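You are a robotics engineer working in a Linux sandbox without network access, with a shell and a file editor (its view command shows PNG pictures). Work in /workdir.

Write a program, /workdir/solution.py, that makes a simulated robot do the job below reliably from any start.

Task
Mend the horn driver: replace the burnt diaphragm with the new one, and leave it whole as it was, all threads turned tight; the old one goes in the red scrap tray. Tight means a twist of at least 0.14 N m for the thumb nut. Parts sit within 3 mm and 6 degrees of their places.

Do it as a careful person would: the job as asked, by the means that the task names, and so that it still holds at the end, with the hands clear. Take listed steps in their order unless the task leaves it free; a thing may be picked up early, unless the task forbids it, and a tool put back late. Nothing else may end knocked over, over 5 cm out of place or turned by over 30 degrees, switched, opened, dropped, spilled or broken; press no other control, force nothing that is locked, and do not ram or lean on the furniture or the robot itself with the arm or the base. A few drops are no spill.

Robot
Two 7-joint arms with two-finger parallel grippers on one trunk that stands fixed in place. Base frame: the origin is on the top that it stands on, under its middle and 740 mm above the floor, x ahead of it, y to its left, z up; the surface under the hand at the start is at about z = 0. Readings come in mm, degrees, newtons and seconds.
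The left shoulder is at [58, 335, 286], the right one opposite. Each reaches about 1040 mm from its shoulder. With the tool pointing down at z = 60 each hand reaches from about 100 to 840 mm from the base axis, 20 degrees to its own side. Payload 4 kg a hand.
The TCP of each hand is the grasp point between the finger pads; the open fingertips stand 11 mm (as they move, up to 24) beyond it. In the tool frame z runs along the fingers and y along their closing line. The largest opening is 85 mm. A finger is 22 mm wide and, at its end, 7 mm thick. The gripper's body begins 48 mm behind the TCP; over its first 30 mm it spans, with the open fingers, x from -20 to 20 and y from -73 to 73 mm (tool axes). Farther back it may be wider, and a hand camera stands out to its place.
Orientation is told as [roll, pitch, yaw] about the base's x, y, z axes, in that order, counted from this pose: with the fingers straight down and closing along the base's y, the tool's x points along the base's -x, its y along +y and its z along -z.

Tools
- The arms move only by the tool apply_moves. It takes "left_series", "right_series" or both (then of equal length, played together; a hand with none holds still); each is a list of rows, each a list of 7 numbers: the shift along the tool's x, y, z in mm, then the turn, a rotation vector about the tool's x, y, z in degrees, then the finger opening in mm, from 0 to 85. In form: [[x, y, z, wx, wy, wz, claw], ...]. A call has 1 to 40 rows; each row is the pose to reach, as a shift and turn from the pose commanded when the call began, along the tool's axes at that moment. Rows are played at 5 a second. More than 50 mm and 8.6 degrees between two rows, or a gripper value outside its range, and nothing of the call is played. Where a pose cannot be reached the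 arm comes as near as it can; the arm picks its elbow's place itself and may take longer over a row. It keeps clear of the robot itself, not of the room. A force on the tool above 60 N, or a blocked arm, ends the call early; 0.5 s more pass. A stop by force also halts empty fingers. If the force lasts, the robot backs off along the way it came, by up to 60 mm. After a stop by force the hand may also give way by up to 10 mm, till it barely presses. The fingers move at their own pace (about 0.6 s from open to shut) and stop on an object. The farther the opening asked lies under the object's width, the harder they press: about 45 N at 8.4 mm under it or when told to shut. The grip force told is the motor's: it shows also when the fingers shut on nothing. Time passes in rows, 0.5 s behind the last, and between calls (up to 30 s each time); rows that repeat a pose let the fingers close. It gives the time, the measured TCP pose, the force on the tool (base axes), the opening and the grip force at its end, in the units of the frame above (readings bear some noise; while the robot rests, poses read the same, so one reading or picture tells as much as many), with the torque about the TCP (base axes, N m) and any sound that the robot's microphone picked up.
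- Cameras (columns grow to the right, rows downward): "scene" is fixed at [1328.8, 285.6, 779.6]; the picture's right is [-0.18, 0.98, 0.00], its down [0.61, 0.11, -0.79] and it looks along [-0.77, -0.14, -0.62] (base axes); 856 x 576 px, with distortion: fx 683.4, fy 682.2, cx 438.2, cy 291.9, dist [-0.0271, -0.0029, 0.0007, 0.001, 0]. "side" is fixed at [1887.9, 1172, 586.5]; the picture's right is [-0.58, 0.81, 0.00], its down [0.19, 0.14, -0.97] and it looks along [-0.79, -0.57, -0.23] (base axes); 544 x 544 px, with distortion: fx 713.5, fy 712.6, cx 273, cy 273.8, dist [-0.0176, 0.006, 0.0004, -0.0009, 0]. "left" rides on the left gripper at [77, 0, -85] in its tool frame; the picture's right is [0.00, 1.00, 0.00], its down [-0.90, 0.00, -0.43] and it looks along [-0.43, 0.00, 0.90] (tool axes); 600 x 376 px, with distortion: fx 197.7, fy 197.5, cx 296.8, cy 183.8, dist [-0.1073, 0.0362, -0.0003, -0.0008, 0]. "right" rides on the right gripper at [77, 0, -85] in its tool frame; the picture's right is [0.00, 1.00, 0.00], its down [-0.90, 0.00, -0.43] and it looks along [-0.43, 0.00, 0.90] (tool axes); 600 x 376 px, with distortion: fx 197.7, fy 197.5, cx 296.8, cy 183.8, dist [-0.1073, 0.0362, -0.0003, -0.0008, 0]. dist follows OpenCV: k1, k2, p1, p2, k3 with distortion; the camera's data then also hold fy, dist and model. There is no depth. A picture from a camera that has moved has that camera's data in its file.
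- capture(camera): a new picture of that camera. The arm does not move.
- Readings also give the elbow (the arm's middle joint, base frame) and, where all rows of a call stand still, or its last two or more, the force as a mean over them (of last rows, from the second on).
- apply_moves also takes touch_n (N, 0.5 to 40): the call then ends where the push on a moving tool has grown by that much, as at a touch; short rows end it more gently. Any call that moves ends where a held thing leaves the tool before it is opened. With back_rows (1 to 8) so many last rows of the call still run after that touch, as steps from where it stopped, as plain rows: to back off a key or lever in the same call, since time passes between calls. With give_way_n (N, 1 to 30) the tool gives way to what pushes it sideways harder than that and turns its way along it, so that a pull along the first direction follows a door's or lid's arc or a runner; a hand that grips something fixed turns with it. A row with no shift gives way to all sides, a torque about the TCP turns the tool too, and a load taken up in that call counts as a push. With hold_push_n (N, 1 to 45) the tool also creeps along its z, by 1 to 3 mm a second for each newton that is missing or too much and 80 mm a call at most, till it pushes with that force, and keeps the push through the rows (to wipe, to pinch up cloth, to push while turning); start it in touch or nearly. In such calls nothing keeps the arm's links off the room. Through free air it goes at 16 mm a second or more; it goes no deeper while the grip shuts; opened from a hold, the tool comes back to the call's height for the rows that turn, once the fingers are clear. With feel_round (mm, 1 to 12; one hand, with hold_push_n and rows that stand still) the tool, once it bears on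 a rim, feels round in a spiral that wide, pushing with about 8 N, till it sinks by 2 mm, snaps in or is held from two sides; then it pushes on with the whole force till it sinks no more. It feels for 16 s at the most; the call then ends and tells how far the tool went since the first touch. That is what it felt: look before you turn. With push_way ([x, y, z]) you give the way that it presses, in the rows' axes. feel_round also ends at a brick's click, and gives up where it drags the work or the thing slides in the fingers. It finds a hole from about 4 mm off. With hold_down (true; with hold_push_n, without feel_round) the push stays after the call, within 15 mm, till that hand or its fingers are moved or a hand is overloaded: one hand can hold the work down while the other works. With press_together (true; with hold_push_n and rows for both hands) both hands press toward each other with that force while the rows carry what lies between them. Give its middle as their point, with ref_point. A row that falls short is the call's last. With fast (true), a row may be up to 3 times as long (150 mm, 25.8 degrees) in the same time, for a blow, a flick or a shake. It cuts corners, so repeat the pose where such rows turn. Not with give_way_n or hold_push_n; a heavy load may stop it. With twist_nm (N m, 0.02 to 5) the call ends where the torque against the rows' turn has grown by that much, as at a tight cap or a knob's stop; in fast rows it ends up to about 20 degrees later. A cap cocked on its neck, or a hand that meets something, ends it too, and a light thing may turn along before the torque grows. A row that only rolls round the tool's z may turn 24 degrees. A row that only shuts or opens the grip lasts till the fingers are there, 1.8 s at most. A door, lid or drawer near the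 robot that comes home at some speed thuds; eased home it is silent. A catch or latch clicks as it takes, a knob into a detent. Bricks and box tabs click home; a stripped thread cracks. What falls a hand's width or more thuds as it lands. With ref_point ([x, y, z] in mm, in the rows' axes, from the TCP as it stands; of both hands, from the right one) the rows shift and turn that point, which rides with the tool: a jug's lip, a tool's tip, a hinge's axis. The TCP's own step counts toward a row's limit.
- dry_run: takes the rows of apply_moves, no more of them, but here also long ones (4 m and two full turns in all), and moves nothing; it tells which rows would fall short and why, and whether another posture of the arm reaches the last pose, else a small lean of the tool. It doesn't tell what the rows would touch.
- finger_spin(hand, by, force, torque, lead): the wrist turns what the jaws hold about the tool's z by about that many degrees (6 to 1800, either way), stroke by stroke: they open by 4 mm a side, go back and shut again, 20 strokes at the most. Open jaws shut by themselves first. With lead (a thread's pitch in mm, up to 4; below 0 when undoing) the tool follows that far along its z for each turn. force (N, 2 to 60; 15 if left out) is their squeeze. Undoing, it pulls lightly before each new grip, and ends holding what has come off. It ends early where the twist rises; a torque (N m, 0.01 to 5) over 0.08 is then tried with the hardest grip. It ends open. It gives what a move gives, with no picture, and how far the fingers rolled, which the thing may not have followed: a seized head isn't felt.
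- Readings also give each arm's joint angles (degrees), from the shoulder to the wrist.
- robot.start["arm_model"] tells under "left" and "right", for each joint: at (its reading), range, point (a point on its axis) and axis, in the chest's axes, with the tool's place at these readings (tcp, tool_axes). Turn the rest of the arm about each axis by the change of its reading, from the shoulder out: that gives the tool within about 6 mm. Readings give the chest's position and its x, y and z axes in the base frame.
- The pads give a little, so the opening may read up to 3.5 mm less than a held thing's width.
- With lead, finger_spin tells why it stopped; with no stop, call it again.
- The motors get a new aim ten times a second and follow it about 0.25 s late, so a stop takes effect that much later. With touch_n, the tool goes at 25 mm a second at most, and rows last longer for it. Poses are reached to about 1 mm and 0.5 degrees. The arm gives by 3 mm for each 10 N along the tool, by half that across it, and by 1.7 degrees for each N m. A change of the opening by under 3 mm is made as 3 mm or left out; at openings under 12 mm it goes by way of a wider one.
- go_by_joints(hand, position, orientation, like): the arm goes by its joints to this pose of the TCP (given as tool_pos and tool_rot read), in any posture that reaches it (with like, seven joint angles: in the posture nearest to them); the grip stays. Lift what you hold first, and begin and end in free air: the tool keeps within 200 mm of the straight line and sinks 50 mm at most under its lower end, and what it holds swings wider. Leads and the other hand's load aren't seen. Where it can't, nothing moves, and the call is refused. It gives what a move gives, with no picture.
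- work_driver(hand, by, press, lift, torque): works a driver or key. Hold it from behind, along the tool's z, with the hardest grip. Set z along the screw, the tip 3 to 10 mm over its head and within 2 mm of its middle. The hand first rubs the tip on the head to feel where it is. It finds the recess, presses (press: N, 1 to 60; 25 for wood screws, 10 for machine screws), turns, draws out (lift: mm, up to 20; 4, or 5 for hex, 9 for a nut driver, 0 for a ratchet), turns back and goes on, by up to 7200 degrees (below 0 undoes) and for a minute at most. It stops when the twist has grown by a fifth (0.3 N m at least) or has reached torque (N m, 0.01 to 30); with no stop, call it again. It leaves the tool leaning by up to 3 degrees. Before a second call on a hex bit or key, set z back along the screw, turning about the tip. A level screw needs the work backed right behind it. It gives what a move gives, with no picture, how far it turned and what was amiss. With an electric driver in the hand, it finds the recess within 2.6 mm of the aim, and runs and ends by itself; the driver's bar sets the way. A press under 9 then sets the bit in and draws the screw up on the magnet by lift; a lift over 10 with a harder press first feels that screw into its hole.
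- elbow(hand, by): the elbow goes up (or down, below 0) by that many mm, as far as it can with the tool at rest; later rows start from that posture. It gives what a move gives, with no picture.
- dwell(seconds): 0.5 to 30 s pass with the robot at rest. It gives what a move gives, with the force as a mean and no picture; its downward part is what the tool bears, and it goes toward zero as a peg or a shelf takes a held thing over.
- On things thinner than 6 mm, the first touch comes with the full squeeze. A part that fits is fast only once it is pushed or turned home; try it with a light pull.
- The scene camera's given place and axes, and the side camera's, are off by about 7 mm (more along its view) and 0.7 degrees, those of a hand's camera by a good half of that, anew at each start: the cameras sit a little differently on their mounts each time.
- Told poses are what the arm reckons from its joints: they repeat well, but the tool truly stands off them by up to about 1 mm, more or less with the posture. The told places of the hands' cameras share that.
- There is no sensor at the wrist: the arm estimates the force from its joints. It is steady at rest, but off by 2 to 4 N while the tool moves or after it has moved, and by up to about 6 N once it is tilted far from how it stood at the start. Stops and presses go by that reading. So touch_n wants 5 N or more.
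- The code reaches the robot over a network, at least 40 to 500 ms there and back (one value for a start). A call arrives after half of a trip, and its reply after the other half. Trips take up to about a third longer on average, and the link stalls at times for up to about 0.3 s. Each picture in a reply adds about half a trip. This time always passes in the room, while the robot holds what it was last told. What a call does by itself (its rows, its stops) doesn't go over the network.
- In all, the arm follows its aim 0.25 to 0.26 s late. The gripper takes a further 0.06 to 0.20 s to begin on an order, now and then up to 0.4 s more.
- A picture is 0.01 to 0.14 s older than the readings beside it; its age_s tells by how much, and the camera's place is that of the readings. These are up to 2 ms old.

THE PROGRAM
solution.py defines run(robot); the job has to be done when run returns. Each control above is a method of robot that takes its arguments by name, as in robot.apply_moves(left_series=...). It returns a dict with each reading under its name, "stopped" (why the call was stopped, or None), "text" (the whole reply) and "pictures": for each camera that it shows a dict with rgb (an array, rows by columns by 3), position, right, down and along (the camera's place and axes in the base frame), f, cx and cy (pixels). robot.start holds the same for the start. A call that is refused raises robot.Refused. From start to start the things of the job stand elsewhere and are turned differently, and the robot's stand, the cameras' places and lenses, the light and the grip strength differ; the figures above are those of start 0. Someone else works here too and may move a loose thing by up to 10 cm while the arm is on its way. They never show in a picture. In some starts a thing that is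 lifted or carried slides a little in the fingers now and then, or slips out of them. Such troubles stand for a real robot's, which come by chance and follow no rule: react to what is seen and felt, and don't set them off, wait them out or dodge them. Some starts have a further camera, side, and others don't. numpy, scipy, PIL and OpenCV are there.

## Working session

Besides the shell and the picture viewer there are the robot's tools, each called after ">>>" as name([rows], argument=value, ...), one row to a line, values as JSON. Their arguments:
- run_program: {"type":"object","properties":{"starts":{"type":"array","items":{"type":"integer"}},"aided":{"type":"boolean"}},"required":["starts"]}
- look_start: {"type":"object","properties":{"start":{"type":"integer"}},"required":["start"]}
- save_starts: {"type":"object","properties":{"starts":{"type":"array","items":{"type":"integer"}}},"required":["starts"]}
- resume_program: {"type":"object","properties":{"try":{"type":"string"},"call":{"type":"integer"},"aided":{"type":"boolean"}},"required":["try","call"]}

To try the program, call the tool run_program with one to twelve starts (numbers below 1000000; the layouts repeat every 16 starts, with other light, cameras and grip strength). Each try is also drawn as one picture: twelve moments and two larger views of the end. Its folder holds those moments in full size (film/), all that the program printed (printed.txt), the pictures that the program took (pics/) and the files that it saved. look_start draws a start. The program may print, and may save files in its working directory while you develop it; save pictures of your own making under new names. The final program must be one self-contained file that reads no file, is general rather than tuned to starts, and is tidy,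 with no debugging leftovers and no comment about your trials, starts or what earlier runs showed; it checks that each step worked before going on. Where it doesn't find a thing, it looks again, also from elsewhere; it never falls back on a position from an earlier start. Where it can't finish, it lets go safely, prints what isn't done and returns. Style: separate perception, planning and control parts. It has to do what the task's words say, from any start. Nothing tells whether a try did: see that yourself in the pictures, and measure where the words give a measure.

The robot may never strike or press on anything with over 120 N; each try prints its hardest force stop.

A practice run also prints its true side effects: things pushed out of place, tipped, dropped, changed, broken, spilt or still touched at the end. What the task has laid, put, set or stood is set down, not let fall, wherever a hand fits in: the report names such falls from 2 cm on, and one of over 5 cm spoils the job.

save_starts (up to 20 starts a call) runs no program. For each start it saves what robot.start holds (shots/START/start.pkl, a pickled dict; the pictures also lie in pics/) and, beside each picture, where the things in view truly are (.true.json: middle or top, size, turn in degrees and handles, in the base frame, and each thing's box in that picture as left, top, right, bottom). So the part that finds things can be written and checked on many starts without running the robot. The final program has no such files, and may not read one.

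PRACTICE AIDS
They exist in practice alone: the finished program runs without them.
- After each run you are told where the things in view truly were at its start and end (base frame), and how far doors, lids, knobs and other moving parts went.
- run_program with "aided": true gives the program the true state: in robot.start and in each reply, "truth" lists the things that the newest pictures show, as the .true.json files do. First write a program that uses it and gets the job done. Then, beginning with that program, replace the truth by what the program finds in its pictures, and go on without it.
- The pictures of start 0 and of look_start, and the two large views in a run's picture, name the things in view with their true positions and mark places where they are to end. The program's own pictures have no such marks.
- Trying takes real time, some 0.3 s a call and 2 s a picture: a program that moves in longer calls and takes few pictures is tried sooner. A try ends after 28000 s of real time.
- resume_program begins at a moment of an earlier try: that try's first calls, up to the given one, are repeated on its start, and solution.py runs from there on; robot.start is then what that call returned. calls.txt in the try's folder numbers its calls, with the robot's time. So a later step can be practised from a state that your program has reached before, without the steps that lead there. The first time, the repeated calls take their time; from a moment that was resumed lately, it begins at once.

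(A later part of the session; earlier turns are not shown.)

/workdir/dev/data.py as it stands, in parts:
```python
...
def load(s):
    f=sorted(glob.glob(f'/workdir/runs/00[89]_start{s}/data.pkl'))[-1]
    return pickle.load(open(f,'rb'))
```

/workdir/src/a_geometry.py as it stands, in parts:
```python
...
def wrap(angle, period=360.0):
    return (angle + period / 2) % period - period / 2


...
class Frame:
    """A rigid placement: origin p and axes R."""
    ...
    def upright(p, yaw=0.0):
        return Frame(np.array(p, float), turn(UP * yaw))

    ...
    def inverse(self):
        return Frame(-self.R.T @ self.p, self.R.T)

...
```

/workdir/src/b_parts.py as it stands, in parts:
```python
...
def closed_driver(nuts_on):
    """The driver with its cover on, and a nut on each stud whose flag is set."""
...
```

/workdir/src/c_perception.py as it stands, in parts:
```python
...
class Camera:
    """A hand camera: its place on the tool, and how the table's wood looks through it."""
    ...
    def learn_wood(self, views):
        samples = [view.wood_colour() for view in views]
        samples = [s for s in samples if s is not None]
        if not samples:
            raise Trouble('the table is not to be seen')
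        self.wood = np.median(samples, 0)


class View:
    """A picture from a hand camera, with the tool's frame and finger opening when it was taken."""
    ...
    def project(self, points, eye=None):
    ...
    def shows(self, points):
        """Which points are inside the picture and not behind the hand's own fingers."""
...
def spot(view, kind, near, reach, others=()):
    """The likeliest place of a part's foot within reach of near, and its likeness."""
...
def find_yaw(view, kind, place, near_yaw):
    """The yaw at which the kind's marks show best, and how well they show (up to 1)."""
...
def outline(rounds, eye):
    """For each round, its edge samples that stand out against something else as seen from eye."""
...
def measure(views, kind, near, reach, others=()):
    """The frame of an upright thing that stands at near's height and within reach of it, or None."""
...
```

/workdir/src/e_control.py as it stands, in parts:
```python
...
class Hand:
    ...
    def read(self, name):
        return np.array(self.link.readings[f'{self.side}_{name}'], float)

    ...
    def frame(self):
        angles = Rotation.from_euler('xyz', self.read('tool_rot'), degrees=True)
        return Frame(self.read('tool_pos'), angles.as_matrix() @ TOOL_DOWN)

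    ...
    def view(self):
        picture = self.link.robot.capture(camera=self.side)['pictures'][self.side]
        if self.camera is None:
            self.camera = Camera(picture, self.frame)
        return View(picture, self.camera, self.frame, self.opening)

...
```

```bash
cd /workdir; cat src/d_planning.py; cat src/e_control.py
```

```text
# ======================================================================================
# Planning
# ======================================================================================

@dataclass(eq=False)
class Part:
    """A thing of the job and where it was last seen."""
    name: str
    kind: Kind
    frame: Frame
    seat: Frame = None       # its place in the driver's frame
    seated: bool = False
    lost: bool = False       # fell or was not where expected: to be searched for
    turned: float = 0.0      # a seated nut: degrees from tight


class Reach:
    """What one arm can reach with its elbow up."""
    NEAREST, FARTHEST, WRIST_BEND, WRIST_ROLL = 246.0, 728.0, 113.0, 152.0

    def __init__(self, model, chest):
        points = np.array(model['point'], float)
        self.shoulder = chest([*points[0, :2], points[1, 2]])
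        self.upper, self.fore = length(points[3] - points[1]), length(points[5] - points[3])
        self.hand = length(np.array(model['tcp']) - points[5])

    def middle_yaw(self, point):
        """The yaw at which the wrist's roll is in the middle of its range."""
        return bearing(point - self.shoulder) - 180

    def pose(self, frame):
        return pose_of(frame, self.middle_yaw(frame.p))

    def joints(self, poses):
        """Wrist and elbow points."""
        wrist = poses[..., :3] - self.hand * tool_axes(poses)[..., 2]
        out = wrist - self.shoulder
        distance = length(out)
        cosine = (self.upper ** 2 + distance ** 2 - self.fore ** 2) / (2 * self.upper * distance)
        rise = np.arcsin(out[..., 2] / distance) + np.arccos(np.clip(cosine, -1, 1))
        return wrist, self.shoulder + self.upper * polar(np.cos(rise), bearing(out), np.sin(rise))

    def margin(self, poses):
        """How far inside the arm's limits each pose lies, in mm or degrees."""
        axes = tool_axes(poses)
        wrist, elbow = self.joints(poses)
        forearm = (wrist - elbow) / length(wrist - elbow)[:, None]
        distance = length(wrist - self.shoulder)
        bend = np.degrees(np.arccos(np.clip((forearm * axes[..., 2]).sum(1), -1, 1)))
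        roll = poses[:, 3] - self.middle_yaw(wrist)
        hinge = np.cross(axes[..., 2], forearm)
        true_roll = np.degrees(np.arctan2((hinge * axes[..., 0]).sum(1), (hinge * axes[..., 1]).sum(1)))
        leaning = length(poses[:, 4:]) > 5
        twisted = np.abs(wrap(-true_roll - roll)) * leaning
        roll = roll + wrap(-true_roll - roll) * leaning
        return np.min([distance - self.NEAREST, self.FARTHEST - distance, 2 * (self.WRIST_BEND - bend),
                       self.WRIST_ROLL - np.abs(roll), 75 - twisted, np.where(leaning, bend - 20, 99)], 0)


def hand_spheres(opening):
    """Spheres round fingers, gripper, wrist and camera, in the tool frame: x, y, z and radius."""
    tip, half = fingertip(opening), opening / 2
    pairs = [(-6, half + 3.5, tip - 5, 5), (6, half + 3.5, tip - 5, 5), (0, half + 4, tip - 20, 12),
             (0, half + 12, tip - 42, 16), (0, half / 2 + 32, -50, 21), (0, 30, -75, 25), (76, 25, -88, 26)]
    column = [(0, 0, z, 46) for z in (-115, -155, -195, -235)] + [(0, 0, -300, 55), (76, 0, -88, 26)]
    return np.array(pairs + [(x, -y, z, r) for x, y, z, r in pairs] + column, float)


def part_spheres(kind, hold):
    points = np.concatenate([one.rim(np.arange(0, 360, 30), one.foot) for one in kind.rounds])
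    return np.column_stack([hold(points), np.zeros(len(points))])


def grip(kind, yaw, lean=0.0):
    """The tool's frame in a part's frame, for a grip that leans about the closing line."""
    axes = turn(yaw * UP) @ turn([0, lean, 0]) @ TOOL_DOWN
    tip = fingertip(kind.width)
    if kind is NUT:
        depth = np.interp(abs(lean), (0, 60, 90, 150), (4.7, 4.5, 9.0, -0.5))
        return Frame(21.5 * UP - (tip - depth) * axes[:, 2], axes)
    tip_height = max(kind.grip_height - tip, 2 + 11 * abs(np.sin(np.radians(lean))))
    return Frame(tip_height * UP - tip * axes[:, 2], axes)


def grips(part, for_driver):
    """Ways to take a part; on the driver the fingers have to be upright and between the studs."""
    kind = part.kind
    if kind is NUT:
        if part.frame.tilt < 45:
            return [grip(kind, yaw) for yaw in range(0, 360, 15)]
        yaws = (0, 180) if part.frame.tilt < 135 else range(0, 360, 15)
        leans = (60, 90) if part.frame.tilt < 135 else (150,)
        return [grip(kind, yaw, sign * lean) for yaw in yaws for lean in leans for sign in (1, -1)]
    if for_driver or kind is COVER:
        return [grip(kind, yaw) for yaw in range(30, 360, 60)]
    return [grip(kind, yaw, lean) for yaw in range(0, 360, 15)
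            for lean in (0, 6, -6, 11, -11, 16, -16, 23, -23, 31, -31)]


class Planner:
    """Knows what stands where, and chooses poses, routes and free spots."""
    ROOMY, TIGHT = 25.0, 4.0

    def __init__(self, table, hands, found):
        self.table, self.hands, self.parts = table, hands, []
        heights, self.covered = table.heights.copy(), table.covered.copy()
        for place, radius in found:
            near = span(table.cells, place) < radius
            heights[near], self.covered[near] = 0, False
        for column in [hand.reach.shoulder for hand in hands] + [np.zeros(3)]:
            heights[span(table.cells, column) < 130] = 0
            heights[span(table.cells, column) < 52] = 330
        self.levels = np.arange(5.0, 420.0, 15.0)
        self.distance = ndimage.distance_transform_edt(heights[..., None] < self.levels,
                                                       sampling=(table.STEP, table.STEP, 15)) - 3
        self.elbow_room = table.STEP * ndimage.distance_transform_edt(
            (table.wood | table.covered & ~self.covered | self._round(found)) & table.extent & ~table.mat)

    def _round(self, found):
        return np.any([span(self.table.cells, place) < radius + 15 for place, radius in found], 0)

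    def clearance(self, hand, poses, opening, ignore=(), load=None):
        """For each pose, the least distance of the hand and its load from all that stands about."""
        spheres = hand_spheres(opening)
        fingers = spheres[:, 3] <= 12
        if load is not None:
            spheres = np.concatenate([spheres, part_spheres(load.kind, hand.hold)])
        points = poses[:, None, :3] + np.einsum('nij,kj->nki', tool_axes(poses), spheres[:, :3])
        wrist, elbow = hand.reach.joints(poses)
        points = np.concatenate([points] + [(wrist + k * (elbow - wrist))[:, None] for k in (0.25, 0.5)], 1)
        radii = np.concatenate([spheres[:, 3], [46, 46]])
        index = (points - [*self.table.cells[0, 0, :2], self.levels[0]]) / [self.table.STEP, self.table.STEP, 15]
        gap = ndimage.map_coordinates(self.distance, np.moveaxis(index, -1, 0), order=1, mode='nearest')
        gap += np.maximum(points[..., 2] - self.levels[-1], 0)
        body = np.flatnonzero(~fingers)
        gap[:, body] = np.minimum(gap[:, body], points[:, body, 2] - MAT_TOP / 2)
        for part in self.parts:
            if part not in ignore and part is not load and not part.lost:
                centre, radius, top = self.bulk(part)
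                gap = np.minimum(gap, np.hypot(np.maximum(span(points, centre) - radius, 0),
                                               np.maximum(points[..., 2] - top, 0)))
        for other in self.hands:
            if other is not hand:
                for centre in other.links():
                    gap = np.minimum(gap, length(points - centre) - 60)
        return (gap - radii).min(1)

    @staticmethod
    def bulk(part):
        """Middle, radius and top of an upright cylinder round a part."""
        corners = np.concatenate([part.frame(one.rim(np.arange(0, 360, 45), z))
                                  for one in part.kind.rounds for z in (one.foot, one.top)])
        centre = corners.mean(0)
        radius = 74 if part.kind is TRAY else span(corners, centre).max()
        return centre, radius, max(corners[:, 2].max(), STUD_TOP * (part.kind is OPEN_DRIVER))

    def merit(self, hand, poses, opening, ignore=(), load=None):
        """How good each pose is by room, reach and lean; minus infinity where it won't do."""
        room, margin = self.clearance(hand, poses, opening, ignore, load), hand.reach.margin(poses)
        merit = np.minimum(room, self.ROOMY) + 0.7 * np.minimum(margin, 15) - 0.5 * length(poses[:, 4:])
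        return np.where((room > self.TIGHT) & (margin > 0), merit, -np.inf)

    def best(self, hand, poses, opening, ignore=(), load=None, cost=0.0):
        """The best of the poses, a near one if several are as good, and its merit."""
        poses = np.array(poses)
        merit = self.merit(hand, poses, opening, ignore, load) - cost - 0.03 * np.abs(poses[:, 3] - hand.pose[3])
        return poses[np.argmax(merit)], merit.max()

    def viewpoint(self, hand, point, back, height, yaw=None, avoid=None):
        """A pose that looks down on a point from back mm behind it, if possible at this yaw."""
        yaw = hand.pose[3] if yaw is None else yaw
        middle_yaw = hand.reach.middle_yaw(point)
        poses, costs = [], []
        for turned in np.append(middle_yaw + np.arange(-150, 151, 15), yaw):
            for higher, farther in ((0, 0), (25, 0), (60, 0), (120, 0), (0, 40), (60, 40), (60, 110), (200, 110)):
                poses.append(tool_pose([*(point + polar(back + farther, turned))[:2], height + higher], turned))
                costs.append(0.12 * abs(turned - yaw) + 0.2 * higher + 0.5 * farther
                             + 100 * (avoid is not None and abs(wrap(turned - avoid)) < 50))
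        pose, merit = self.best(hand, poses, hand.claw, load=hand.load, cost=np.array(costs))
        return pose if np.isfinite(merit) else None

    def transfer(self, part, grips, targets, ignore, prefer):
        """The hand and the tool pose to take a part with, so that it can be put at one of the
        target frames. None if no hand can."""
        choice, best = None, -np.inf
        for hand in self.hands:
            picks = np.array([hand.reach.pose(part.frame @ g) for g in grips])
            merits = (self.merit(hand, picks, part.kind.gap, ignore) + 12 * (hand is prefer)
                      - 0.02 * np.abs(picks[:, 3] - hand.pose[3]))
            for k in np.argsort(-merits):
                if merits[k] + self.ROOMY + 11 - 0.5 * length(picks[k, 4:]) * (part.frame.tilt < 5) <= best + 1 or merits[k] == -np.inf:
                    break
                puts = np.array([hand.reach.pose(target @ grips[k]) for target in targets])
                total = merits[k] + (self.merit(hand, puts, part.kind.gap, ignore)
                                     - 0.01 * np.abs(puts[:, 3] - picks[k, 3])).max()
                if total > best:
                    choice, best = (hand, picks[k]), total
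        return choice

    def sector(self, hand, point, ignore):
        """The yaws (low, high) between which a hand can turn to and fro at a point, and their merit."""
        yaws = hand.reach.middle_yaw(point) + np.arange(-130, 131, 10)
        merits = self.merit(hand, np.array([tool_pose(point, yaw) for yaw in yaws]), NUT.gap, ignore)
        options = [(merits[i:i + steps + 1].min() + 0.6 * steps - 0.02 * abs(yaws[i] + 5 * steps - yaws.mean()),
                    yaws[i], yaws[i + steps]) for steps in (19, 14, 9, 5) for i in range(len(yaws) - steps)]
        merit, low, high = max(options)
        return low, high, merit

    def free_spots(self, part, hands, near, count=3):
        """Spots of bare table for a part, roomy, within all these hands' reach and close to near."""
        cells = self.table.cells[::3, ::3].reshape(-1, 3)
        room = self.table.at(self.elbow_room, cells) - part.kind.radius
        cells, room = cells[room > 25], room[room > 25]
        score = np.minimum(room, 100)
        for hand in hands:
            poses = np.column_stack([cells + 35 * UP, hand.reach.middle_yaw(cells), 0 * cells[:, :2]])
            margin = hand.reach.margin(poses)
            distance = span(cells, hand.reach.shoulder)
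            score = score + np.where(margin > 10, 0.5 * np.clip(np.minimum(distance - 240, 720 - distance), 0, 100), -np.inf)
        for other in self.parts:
            if other is not part and not other.lost:
                centre, radius, _ = self.bulk(other)
                apart = span(cells, centre) - radius - part.kind.radius
                score = score + np.where(apart > 35, np.minimum(apart, 65) - 65, -np.inf)
        score = score - 0.4 * span(cells, near)
        spots = []
        while len(spots) < count and np.isfinite(score).any():
            spots.append(cells[np.argmax(score)])
            score[span(cells, spots[-1]) < 70] = -np.inf
        if not spots:
            raise Trouble(f'there is no free spot on the table for the {part.name}')
        return spots

    def route(self, hand, goal, opening):
        """Waypoints from the hand's pose to the goal: as low and as short as is safe."""
        start = hand.pose
        ends = np.array([start, goal])
        at_ends = self.clearance(hand, ends, opening, load=hand.load)
        slack = min(0, hand.reach.margin(ends).min()) - 4
        base = max(start[2], goal[2])
        vias = grid((130, 730), (-650, 650), 75).reshape(-1, 3)
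        options = [(0.0, [])]
        for z in [base + by for by in (0, 25, 60, 110)] + [base - 100, base - 200, 370.0]:
            if not min(start[2], goal[2]) <= z <= 400:
                continue
            above = [np.array([*pose[:2], z, *pose[3:]]) for pose in ends]
            lift = (4 if hand.load else 1.5) * max(z - base, 0)
            options.append((lift + 1, above))
            for via in vias:
                detour = span(start, via) + span(via, goal) - span(start, goal)
                for share in (0.5, 0, 1):
                    mid = np.array([*via[:2], z, *(start[3:] + share * (goal[3:] - start[3:]))])
                    options.append((lift + detour + 40 + 30 * (share != 0.5), [above[0], mid, above[1]]))
                    if z >= base and share == 0.5:
                        options.append((lift + detour + 39, [mid]))
        options.sort(key=lambda option: option[0])
        for wanted in (15, 5):
            for _, middle in options[:2500]:
                poses = between([start, *middle, goal], 20, 12)
                if hand.reach.margin(poses).min() < slack:
                    continue
                away = np.array([span(poses, end) + 1.5 * np.abs(poses[:, 3] - end[3]) for end in ends])
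                needed = np.minimum(wanted, (at_ends[:, None] - 2 + 0.25 * away).min(0))
                if (self.clearance(hand, poses, opening, load=hand.load) >= needed).all():
                    return [*middle, goal]
        raise Trouble(f'the {hand.side} hand has no free way to {np.round(goal[:3])}')


# ======================================================================================
# Control
# ======================================================================================

class Slipped(Trouble):
    """The held part has left the fingers."""


class Link:
    """The robot and its newest readings."""

    def __init__(self, robot):
        self.robot, self.readings = robot, robot.start

    def call(self, control, **arguments):
        """Run a control; returns why it was stopped, or None."""
        try:
            self.readings = getattr(self.robot, control)(**arguments)
        except self.robot.Refused as refusal:
            raise Trouble(f'{control} was refused: {refusal}') from None
        return self.readings['stopped']


class Hand:
    """One arm with its gripper and camera."""
    ROW_SHIFT, ROW_TURN, ROW_ROLL, TOUCH = 45.0, 8.2, 23.9, 6.0

    def __init__(self, link, side):
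        self.link, self.side = link, side
        start = link.readings
        chest = Frame(np.array(start['chest position'], float), np.array(start['chest axes'], float).T)
        self.reach = Reach(start['arm_model'][side], chest)
        self.sign = np.sign(self.reach.shoulder[1])
        self.camera = None
        self.claw = min(85.0, self.opening)
        self.load, self.hold = None, None  # the held part and its frame in the tool

    def read(self, name):
        return np.array(self.link.readings[f'{self.side}_{name}'], float)

    @property
    def opening(self):
        return float(self.read('opening'))

    @property
    def frame(self):
        angles = Rotation.from_euler('xyz', self.read('tool_rot'), degrees=True)
        return Frame(self.read('tool_pos'), angles.as_matrix() @ TOOL_DOWN)

    @property
    def pose(self):
        frame = self.frame
        return pose_of(frame, self.reach.middle_yaw(frame.p) - self.sign * self.read('joint angles')[6])

    @property
    def load_frame(self):
        return self.frame @ self.hold

    def links(self):
        """Points along the arm, from the shoulder to the TCP."""
        frame = self.frame
        joints = [self.reach.shoulder, self.read('elbow'), frame([0, 0, -self.reach.hand]), frame.p]
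        return np.concatenate([np.linspace(a, b, 6) for a, b in zip(joints, joints[1:])])

    def view(self):
        picture = self.link.robot.capture(camera=self.side)['pictures'][self.side]
        if self.camera is None:
            self.camera = Camera(picture, self.frame)
        return View(picture, self.camera, self.frame, self.opening)

    def play(self, rows, **options):
        """Play rows; raises Slipped if the load is gone afterwards. Returns why it stopped, or None."""
        series = [[float(value) for value in row] for row in rows]
        stopped = self.link.call('apply_moves', **{f'{self.side}_series': series}, **options)
        if self.load and self.opening < self.load.kind.width - 5:
            part, self.load = self.load, None
            part.frame, part.lost = self.load_frame, True
            raise Slipped(f'the {part.name} slipped out of the fingers')
        return stopped

    def follow(self, waypoints, step=ROW_SHIFT, settle=2, **options):
        """Go straight from waypoint to waypoint. Returns why it stopped, or None."""
        poses, last = [], self.pose
        for waypoint in waypoints:
            if length(waypoint - last) > 0.05:
                poses += [*between([last, waypoint], step, self.ROW_TURN), waypoint]
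            last = waypoint
        poses += [last] * settle
        base = self.frame
        for first in range(0, len(poses), 40):
            frames = [base.inverse() @ tool_frame(pose) for pose in poses[first:first + 40]]
            stopped = self.play([[*f.p, *rotvec(f.R), self.claw] for f in frames], **options)
            if stopped:
                return stopped
            base = base @ frames[-1]
            if length(self.frame.p - base.p) > 10 or length(rotvec(self.frame.R.T @ base.R)) > 6:
                raise Trouble(f'the {self.side} hand fell short of {np.round(base.p)}')
        return None

    def go(self, waypoints, settle=2):
        stopped = self.follow(waypoints, settle=settle)
        if stopped:
            raise Trouble(f'the {self.side} hand was stopped on its way: {stopped}')

    def shift(self, vector, step, settle=0, **options):
        """Move by a vector (base axes) from the commanded pose. Returns why it stopped, or None."""
        count = int(np.clip(np.ceil(length(vector) / step), 1, 40 - settle))
        local = self.frame.R.T @ vector
        shares = [*np.arange(1, count + 1) / count] + [1] * settle
        return self.play([[*(local * share), 0, 0, 0, self.claw] for share in shares], **options)

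    def jaws(self, opening):
        self.claw = float(np.clip(opening, 0, 85))
        self.play([[0, 0, 0, 0, 0, 0, self.claw]] * 2)

    def raise_elbow(self):
        """Bring the elbow back up where the wrist's turns have let it wander."""
        ideal = self.reach.joints(self.pose[None])[1][0]
        if length(ideal - self.read('elbow')) > 70:
            before = self.read('elbow')
            self.link.call('elbow', hand=self.side, by=float(ideal[2] - self.read('elbow')[2] + 15))
            note('elbow', ideal, before, self.read('elbow'))

    def sink_onto(self, pose, point=(0, 0, 0), within=0.3):
        """Come down to a pose, and again with a correction while a point of the tool misses its
        place. The joints' friction leaves the same error after the same approach."""
        goal = tool_frame(pose)(point)
        if self.follow([pose], step=5, touch_n=self.TOUCH + 2):
            return False
        for _ in range(3):
            miss = (goal - self.frame(point)) * [1, 1, 0]
            note('sink', miss)
            if length(miss) < within:
                break
            rows = [self.frame.R.T @ (miss + z * UP) for z in (4, 8, 8, 4, 0, 0, 0)]
            self.play([[*row, 0, 0, 0, self.claw] for row in rows])
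        return True

    def touch_down(self, depth):
        """Go down by up to depth until the tool bears on something. Returns whether it does."""
        floor = self.frame.p[2] - depth
        return bool(self.shift(-UP * (self.frame.p[2] - floor), 1.6, settle=1, touch_n=self.TOUCH))

    def feel_for_hole(self):
        self.play([[0, 0, 0, 0, 0, 0, self.claw]] * 3, hold_push_n=8, feel_round=3)

    def comes_free(self):
        """Pull lightly; a part that holds is left as it was."""
        height = self.frame.p[2]
        if not self.shift(6 * UP, 1.2, settle=1, touch_n=self.TOUCH):
            return True
        self.shift((height - self.frame.p[2]) * UP, 3, settle=1)
        return False

    def roll(self, angle, rate=ROW_ROLL, **options):
        """Turn the tool about its axis (above 0: clockwise from above). Returns why it stopped."""
        steps = np.linspace(0, angle, int(np.ceil(abs(angle) / rate)) + 1)[1:]
        return self.play([[0, 0, 0, 0, 0, step, self.claw] for step in steps], **options)

    def regrip(self, angle, rise, opening):
        """Open a little, roll back by an angle, follow the thread by rise and shut again."""
        wide = self.opening + 9
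        steps = np.linspace(0, angle, int(np.ceil(abs(angle) / self.ROW_ROLL)) + 1)
        rows = [[0, 0, 0, 0, 0, step, wide] for step in steps]
        self.claw = opening
        return self.play(rows + [[0, 0, -rise, 0, 0, angle, claw] for claw in (wide, opening)])
```

```bash
cd /workdir; cat dev/data.py; cat dev/t_survey.py; cat solution.py | sed -n '/^def run/,$p' | head -120; ls runs/003_start0 runs/005_start0 runs/006_start0 runs/007_start0; cat shots/0/*scene.true.json 2>/dev/null | head -150
```

```text
import pickle, glob, json, numpy as np
def load(s):
    f=sorted(glob.glob(f'/workdir/runs/00[89]_start{s}/data.pkl'))[-1]
    return pickle.load(open(f,'rb'))
import sys,time; sys.path.insert(0,'/workdir/dev')
from data import *
exec(''.join(open(f'/workdir/src/{n}.py').read() for n in ('a_geometry','b_parts','c_perception')))
def build(d):
    cams={s:Camera(d['views']['start_'+s]['pic'],Frame(d['views']['start_'+s]['p'],d['views']['start_'+s]['R'])) for s in ('left','right')}
    V={k:View(v['pic'],cams[v['side']],Frame(v['p'],v['R']),85) for k,v in d['views'].items()}
    S=[k for k in V if k[-1].isdigit() or k.startswith('start')]
    for s in cams: cams[s].learn_wood([V[k] for k in S if s in k])
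    return cams,V,S
if __name__=='__main__':
  ims=[]
  for s in range(16):
    d=load(s); t0=time.time(); cams,V,S=build(d); T=Table([V[k] for k in S]); tr=d['truth']
    out=[]
    for kind,foot,c in ((closed_driver([1,1,1]),0,tr['horn driver']['centre']),(DIAPHRAGM,20,tr['new diaphragm']['centre']),(TRAY,15,tr['red scrap tray']['top'])):
        p=T.find(kind,foot); sc,b=T.dbg; sec=(sc*(span(T.cells,c)>60)).max()
        out.append(f"{span(T.cells[b],c):5.1f} {sc[b]:.2f}/{sec:.2f}")
    L=tr['horn driver leaflet']; F=Frame.upright([*L['centre'][:2],0],L['yaw'])
    P=F(np.array([[x,-96+134*u,265*u] for x in np.linspace(-205,205,30) for u in np.linspace(0.1,1,12)]))
    free=T.heights[...,None]<=T.LEVELS[None,None]; occ=np.argwhere(~free); occ=np.c_[T.cells[occ[:,0],occ[:,1],:2],T.LEVELS[occ[:,2]]+7]
    from scipy.spatial import cKDTree
    miss=cKDTree(occ).query(P)[0].max()
    W=np.array([w for w in (V[k].wood_colour() for k in S if 'left' in k) if w is not None])
    print(s,out,'leaflet miss %.0f'%miss,'%.1fs'%(time.time()-t0),np.ptp(W,axis=0).round(2))
    im=cv2.applyColorMap(np.uint8(T.heights/335*255),cv2.COLORMAP_JET); im[T.heights==0]=(60,60,60); im[(T.heights==0)&T.wood]=(120,170,210); im[~T.extent]=0
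    im=cv2.resize(im,None,fx=1.25,fy=1.25,interpolation=cv2.INTER_NEAREST)
    px=lambda P:np.int32(((np.array(P)[:,:2]-[-100,-800])/5*1.25)[:,::-1]+.5)
    cv2.polylines(im,[px(F(np.array([[-210,-96,0],[210,-96,0],[210,96,0],[-210,96,0.]])))],True,(255,255,255)); cv2.putText(im,str(s),(25,20),0,.6,(255,255,255)); ims.append(im[:300,15:365])
  cv2.imwrite('/tmp/a.png',np.vstack([np.hstack(ims[i*4:i*4+4]) for i in range(4)]))
def run(robot):
    t0 = time.time()
    st = dict(last=robot.start, views={}, truth={}, log=[], start=robot.start)
    L, R = H(robot, st, 'left'), H(robot, st, 'right')
    for h in (L, R):
        f = h.frame; st['views']['start_'+h.side] = dict(pic=robot.start['pictures'][h.side], p=f.p, R=f.R, side=h.side)
    Z = 380
    def up(h): q = h.pose; q[2] = Z; return q
    for h, views in ((R, [(330,-60,-10),(540,-80,-90),(620,-330,-180),(330,-450,-270)]), (L, [(300,130,-300),(560,170,-270),(440,380,-180),(300,620,-90)])):
        for k,(x,y,yaw) in enumerate(views):
            h.go(*([up(h)] if k == 0 else []), tool_pose((x,y,Z), yaw)); h.snap(f'{h.side}{k}')
    T = st['truth']
    def look(h, name, c, z, yaw):
        p = np.array([c[0], c[1], z]) + polar(45, yaw); a = h.pose; a[2] = max(a[2], 330)
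        h.go(a, tool_pose([*p[:2], 330], yaw), tool_pose(p, yaw), hold=3); h.snap(name)
    D = T['horn driver']['centre']
    if span(D, [60,330]) > 270 or D[1] > 400: look(L, 'driver', D, 115, -120 if span(D, [60,330]) > 270 else -330 + 30)
    else: look(R, 'driver', D, 115, -130); R.go(raised(R.pose, 230))
    N = T['new diaphragm']['centre']; look(R, 'ring', N, 90, -190)
    Y = T['red scrap tray']['top']; R.go(raised(R.pose, 90)); R.go(tool_pose([*(np.array(Y[:2]) - polar(110, bearing(np.array(Y[:2]) - [60,-330]))[:2] - [0, 20]), 180], -200), hold=3); R.snap('tray')
    pickle.dump(st, open('data.pkl','wb'))
    print('t', st['last']['t'], 'real', round(t0) % 100000, round(time.time()) % 100000)
runs/003_start0:
cal0.pkl
cal1.pkl
cal2.pkl
cal3.pkl
calls.txt
film
film.png
lifted.pkl
n0_130.pkl
n0_98.pkl
pics
printed.txt
solution.py
spun0.pkl
spun1.pkl
spun2.pkl
spun3.pkl

runs/005_start0:
calls.txt
cover100.pkl
cover130.pkl
cover80.pkl
cover_grip.pkl
cover_parked.pkl
cover_up.pkl
film
film.png
held250.pkl
held300.pkl
held350.pkl
off1.pkl
off2.pkl
open180.pkl
open270.pkl
open90.pkl
parked250.pkl
parked300.pkl
parked350.pkl
pics
printed.txt
solution.py

runs/006_start0:
calls.txt
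cover_back.pkl
cover_held.pkl
film
film.png
nut_held.pkl
nut_on.pkl
nut_parked.pkl
nut_run0.pkl
nut_run10.pkl
nut_run2.pkl
pics
plate.pkl
printed.txt
ring_back.pkl
ring_held.pkl
ring_held2.pkl
ring_parked.pkl
seat0.pkl
seat1.pkl
solution.py
tight0.2.pkl
tight0.3.pkl
tight0.45.pkl
tight0.7.pkl

runs/007_start0:
calls.txt
cover_back.pkl
cover_held.pkl
film
film.png
nut_held.pkl
nut_on.pkl
nut_parked.pkl
nut_run0.pkl
nut_run10.pkl
nut_run2.pkl
pics
printed.txt
solution.py
tight0.15.pkl
tight0.2.pkl
tight0.3.pkl
tight0.45.pkl
tight0.7.pkl
```

View /workdir/start0/pics/000_scene.png

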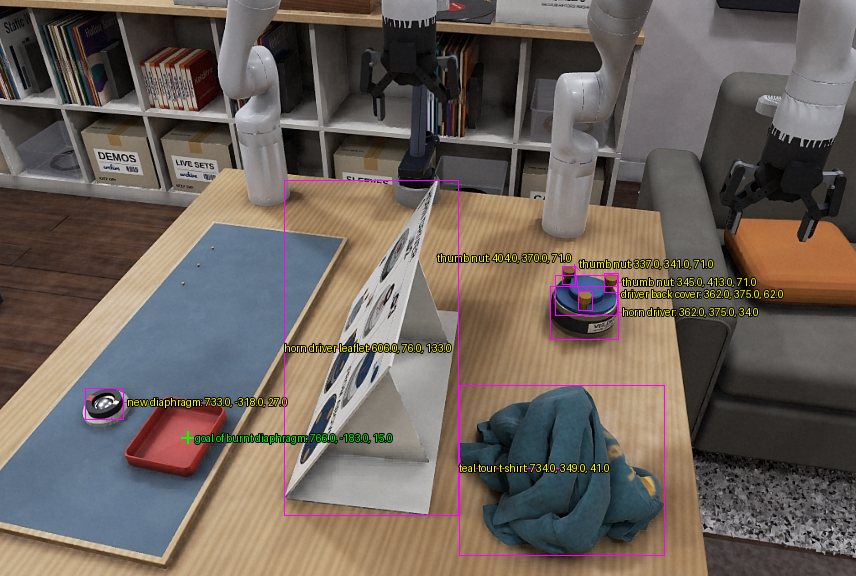

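```bash
cd /workdir; cat > src/z_dev.py <<'EOF'
import time as _time
_LOG = []
_CLOCK = [lambda: 0.0]
def _fmt(x):
    if isinstance(x, (str, type(None), bool, np.bool_)): return str(x)
    if isinstance(x, Frame): return f'F{np.round(x.p,2).tolist()} yaw {x.yaw:.1f} tilt {x.tilt:.1f}'
    try: return str(np.round(np.asarray(x, float), 2).tolist())
    except Exception: return str(x)
def note(*a):
    line = f'{_CLOCK[0]():7.1f} ' + ' '.join(_fmt(x) for x in a)
    if globals().get('ECHO'): print(line)
    else:
        with open('log.txt', 'a') as f: f.write(line + '\n')
EOF
cat > dev/lib.py <<'EOF'
import sys,time,pickle; sys.path.insert(0,'/workdir/dev')
from data import *
import os
exec(''.join(open(f'/workdir/src/{n}.py').read() for n in ('a_geometry','b_parts','c_perception','d_planning','e_control','f_job','z_dev') if os.path.exists(f'/workdir/src/{n}.py')))
ECHO=True
def build(d):
    cams={s:Camera(d['views']['start_'+s]['pic'],Frame(d['views']['start_'+s]['p'],d['views']['start_'+s]['R'])) for s in ('left','right')}
    V={k:View(v['pic'],cams[v['side']],Frame(v['p'],v['R']),85) for k,v in d['views'].items()}
    S=[k for k in V if k[-1].isdigit() or k.startswith('start')]
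    for s in cams: cams[s].learn_wood([V[k] for k in S if s in k])
    return cams,V,S
def draw(view, rounds, frame, scale=4, half=60, centre=None, reach=2.5):
    c=view.project(frame([0,0,10]) if centre is None else centre).astype(int)
    im=cv2.resize(np.uint8(view.rgb)[...,::-1],None,fx=scale,fy=scale,interpolation=cv2.INTER_CUBIC)
    for one,pts,t,o in outline(rounds,frame.inverse()(view.eye.p)):
        if len(pts):
          for p,s in zip(view.project(frame(pts)),view.shows(frame(pts))):
            if s: cv2.circle(im,tuple(np.int32((p+.5)*scale)),1,(0,255,0),-1)
    im=cv2.copyMakeBorder(im,*[half*scale]*4,cv2.BORDER_CONSTANT)
    c=np.clip(c,0,[599,375])
    return im[c[1]*scale:(c[1]+2*half)*scale,c[0]*scale:(c[0]+2*half)*scale]
def sheet(ims,cols,name='/tmp/a.png'):
    ims=list(ims)
    while len(ims)%cols: ims.append(ims[0]*0)
    cv2.imwrite(name,np.vstack([np.hstack(ims[i:i+cols]) for i in range(0,len(ims),cols)]))
EOF
cat > dev/t_close.py <<'EOF'
exec(open('/workdir/dev/lib.py').read())
ims=[];ims2=[];ims3=[]
for s in range(16):
    d=load(s); cams,V,S=build(d); tr=d['truth']; print('---',s)
    t0=time.time()
    D=tr['horn driver']; k=closed_driver([1,1,1])
    f=measure([V['driver']],k,Frame.upright([D['centre'][0]+10,D['centre'][1]-10,0],0),40)
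    if f: print('   driver err',(f.p[:2]-D['centre'][:2]).round(1),wrap(f.yaw-D['yaw'],120).round(1)); ims.append(draw(V['driver'],k.shape,f,2,85,f([0,0,60])))
    N=tr['new diaphragm']
    f=measure([V['ring']],DIAPHRAGM,Frame.upright([N['centre'][0]+10,N['centre'][1]-10,20],0),40)
    if f: print('   ring err',(f.p[:2]-N['centre'][:2]).round(1),wrap(f.yaw-N['yaw']).round(1)); ims2.append(draw(V['ring'],DIAPHRAGM.shape,f,4,42))
    N=tr['red scrap tray']
    f=measure([V['tray']],TRAY,Frame.upright([N['top'][0]+10,N['top'][1]-10,15],0),40)
    if f: print('   tray err',(f.p[:2]-N['top'][:2]).round(1),wrap(f.yaw-N.get('yaw',0),180).round(1)); ims3.append(draw(V['tray'],TRAY.shape,f,2,85))
    print('  %.1fs'%(time.time()-t0))
sheet(ims,5,'/tmp/a.png');sheet(ims2,5,'/tmp/b.png');sheet(ims3,5,'/tmp/c.png')
EOF
python3 dev/t_close.py
```

```text
--- 0
    0.0 measure horn driver [360.39, 379.87, 0.0] 23.98 0.82 0.8 0.47
   driver err [-1.6  4.9] -0.0
    0.0 measure diaphragm [735.2, -322.24, 20.0] 5.22 0.55 0.78 0.53
   ring err [ 2.2 -4.2] 6.2
    0.0 measure scrap tray [765.84, -188.93, 15.0] -1.85 0.76 0.87 0.5
   tray err [-0.2 -5.9] 0.2
  0.3s
--- 1
    0.0 measure horn driver [300.23, 243.06, 0.0] -12.11 0.84 1.0 0.5
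   driver err [6.2 1.1] -0.1
    0.0 measure diaphragm [724.29, -427.87, 20.0] 0.66 0.68 1.0 0.96
   ring err [ 3.3 -4.9] -3.3
    0.0 measure scrap tray [702.56, -291.26, 15.0] 1.37 0.78 0.86 1.0
   tray err [ 2.6 -6.3] 0.4
  0.2s
--- 2
    0.0 measure horn driver [330.96, 398.02, 0.0] 53.27 0.86 0.96 0.25
    0.0 measure diaphragm [695.6, -237.68, 20.0] -3.64 0.69 1.0 0.91
   ring err [-0.4  2.3] -0.6
    0.0 measure scrap tray [677.0, -113.77, 15.0] -62.48 0.78 0.93 1.0
   tray err [-0.   1.2] -0.5
  0.2s
--- 3
    0.0 measure horn driver [360.43, 269.71, 0.0] 28.51 0.88 0.96 0.35
    0.0 measure diaphragm [718.75, -452.61, 20.0] 3.6 0.68 1.0 0.96
   ring err [ 0.7 -4.6] 3.6
    0.0 measure scrap tray [642.22, -277.14, 15.0] 89.38 0.75 0.97 1.0
   tray err [-0.8 -5.1] 0.4
  0.2s
--- 4
    0.0 measure horn driver [245.11, 252.01, 0.0] -58.03 0.86 0.97 0.32
    0.0 measure diaphragm [716.78, -369.01, 20.0] 2.59 0.75 0.97 0.59
   ring err [-1.2 -2. ] 2.6
    0.0 measure scrap tray [838.68, -258.38, 15.0] -2.36 0.77 0.98 0.54
   tray err [ 0.7 -0.4] -2.4
  0.2s
--- 5
    0.0 measure horn driver [400.96, 402.87, 0.0] 8.54 0.76 0.85 0.37
    0.0 measure diaphragm [674.59, -261.48, 20.0] 0.2 0.63 0.99 0.93
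   ring err [-2.4 -0.5] -1.8
    0.0 measure scrap tray [634.68, -91.25, 15.0] -81.0 0.78 0.94 1.0
   tray err [-2.3 -2.2] -0.0
  0.2s
--- 6
    0.0 measure horn driver [358.38, 169.59, 0.0] -57.51 0.74 0.82 0.38
    0.0 measure diaphragm [732.34, -410.29, 20.0] -5.37 0.62 0.98 0.96
   ring err [-3.7 -1.3] -2.4
    0.0 measure scrap tray [698.54, -222.8, 15.0] 51.53 0.77 0.92 1.0
   tray err [-4.5 -0.8] -0.5
  0.2s
--- 7
    0.0 measure horn driver [360.66, 371.04, 0.0] -21.23 0.82 1.0 0.44
    0.0 measure diaphragm [716.77, -221.71, 20.0] 11.56 0.61 0.89 0.76
   ring err [-1.2  0.3] 4.6
    0.0 measure scrap tray [651.55, -55.56, 15.0] -76.93 0.79 0.95 0.83
   tray err [-2.5 -3.6] 0.1
  0.2s
--- 8
    0.0 measure horn driver [434.51, 284.48, 0.0] -12.69 0.85 0.99 0.42
    0.0 measure diaphragm [775.02, -361.93, 20.0] -8.03 0.57 0.82 0.99
   ring err [ 9.  -2.9] -1.0
    0.0 measure scrap tray [748.69, -200.27, 15.0] 72.79 0.73 0.98 0.5
   tray err [ 9.7 -3.3] -0.2
  0.2s
--- 9
    0.0 measure horn driver [285.21, 169.16, 0.0] -34.99 0.75 0.8 0.33
    0.0 measure diaphragm [677.54, -410.85, 20.0] 0.85 0.65 0.92 0.95
   ring err [-2.5 -0.9] 3.8
    0.0 measure scrap tray [712.29, -226.6, 15.0] 40.96 0.77 0.93 1.0
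   tray err [-2.7 -0.6] -0.0
  0.2s
--- 10
    0.0 measure horn driver [267.22, 325.94, 0.0] 34.29 0.76 0.76 0.52
   driver err [2.2 0.9] 1.3
    0.0 measure diaphragm [693.98, -414.2, 20.0] 2.44 0.6 0.96 0.96
   ring err [ 1.  -2.2] 4.4
    0.0 measure scrap tray [743.28, -293.43, 15.0] -40.99 0.77 0.87 1.0
   tray err [ 1.3 -2.4] 0.0
  0.2s
--- 11
    0.0 measure horn driver [491.41, 363.64, 0.0] -50.34 0.74 0.84 0.3
    0.0 measure diaphragm [809.02, -244.06, 20.0] -1.07 0.64 0.92 1.0
   ring err [6.  5.9] -0.1
    0.0 measure scrap tray [741.79, -79.54, 15.0] -77.37 0.77 0.94 0.91
   tray err [4.8 3.5] -0.4
  0.2s
--- 12
    0.0 measure horn driver [225.68, 515.58, 0.0] -46.28 0.85 0.99 0.36
    0.0 measure diaphragm [678.9, -273.33, 20.0] -2.59 0.67 1.0 0.96
   ring err [-2.1 -1.3] -3.6
    0.0 measure scrap tray [642.82, -148.45, 15.0] -30.89 0.77 0.95 0.75
   tray err [-2.2 -0.4] 0.1
  0.2s
--- 13
    0.0 measure horn driver [420.04, 350.22, 0.0] 2.09 0.84 0.99 0.55
   driver err [-1.  -0.8] 0.1
    0.0 measure diaphragm [697.82, -212.35, 20.0] 0.91 0.76 1.0 0.56
   ring err [6.8 3.7] 1.9
    0.0 measure scrap tray [821.98, -105.48, 15.0] -0.96 0.72 0.97 0.46
   tray err [9.  1.5] 0.0
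  0.2s
--- 14
    0.0 measure horn driver [464.12, 269.58, 0.0] -6.86 0.86 1.0 0.42
    0.0 measure diaphragm [802.19, -510.23, 20.0] 1.47 0.59 0.86 0.98
   ring err [4.2 1.8] 4.5
    0.0 measure scrap tray [708.08, -332.43, 15.0] -76.86 0.79 0.73 0.69
   tray err [2.1 1.6] 1.1
  0.2s
--- 15
    0.0 measure horn driver [402.92, 414.74, 0.0] 29.19 0.83 0.94 0.48
   driver err [-2.1 -0.3] 0.2
    0.0 measure diaphragm [709.26, -239.59, 20.0] -9.56 0.78 0.98 0.57
   ring err [-0.7  3.4] -4.6
    0.0 measure scrap tray [749.21, -90.01, 15.0] -41.47 0.74 0.98 0.5
   tray err [2.2 6. ] 0.5
  0.2s
```

```bash
cd /workdir; cat > dev/t_close.py <<'EOF'
exec(open('/workdir/dev/lib.py').read())
ims=[];ims2=[];ims3=[]
def meas(views,kind,near):
    place, score = spot(views[0], kind, near.p, 40)
    yaw, shown = find_yaw(views[0], kind, place, near.yaw)
    f,s=fit(views, kind.shape, Frame.upright(place, yaw), (5, 5, 0, 0, 0, 5)); print(kind.name,s); return f
for s in (0,2,4,9,11,13):
    d=load(s); cams,V,S=build(d); tr=d['truth']; print('---',s)
    D=tr['horn driver']; k=closed_driver([1,1,1])
    f=meas([V['driver']],k,Frame.upright([D['centre'][0]+10,D['centre'][1]-10,0],0))
    ims.append(draw(V['driver'],k.shape,f,3,90,f([0,0,60])))
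    N=tr['new diaphragm']
    f=meas([V['ring']],DIAPHRAGM,Frame.upright([N['centre'][0]+10,N['centre'][1]-10,20],0))
    ims2.append(draw(V['ring'],DIAPHRAGM.shape,f,5,50))
sheet(ims,3,'/tmp/a.png');sheet(ims2,3,'/tmp/b.png')
EOF
python3 dev/t_close.py
```

```text
--- 0
horn driver 0.468586387434555
diaphragm 0.5298507462686567
--- 2
horn driver 0.25196850393700787
diaphragm 0.9104477611940298
--- 4
horn driver 0.32105263157894737
diaphragm 0.5895522388059702
--- 9
horn driver 0.3269230769230769
diaphragm 0.9477611940298507
--- 11
horn driver 0.2962962962962963
diaphragm 1.0
--- 13
horn driver 0.5511811023622047
diaphragm 0.5597014925373134
```

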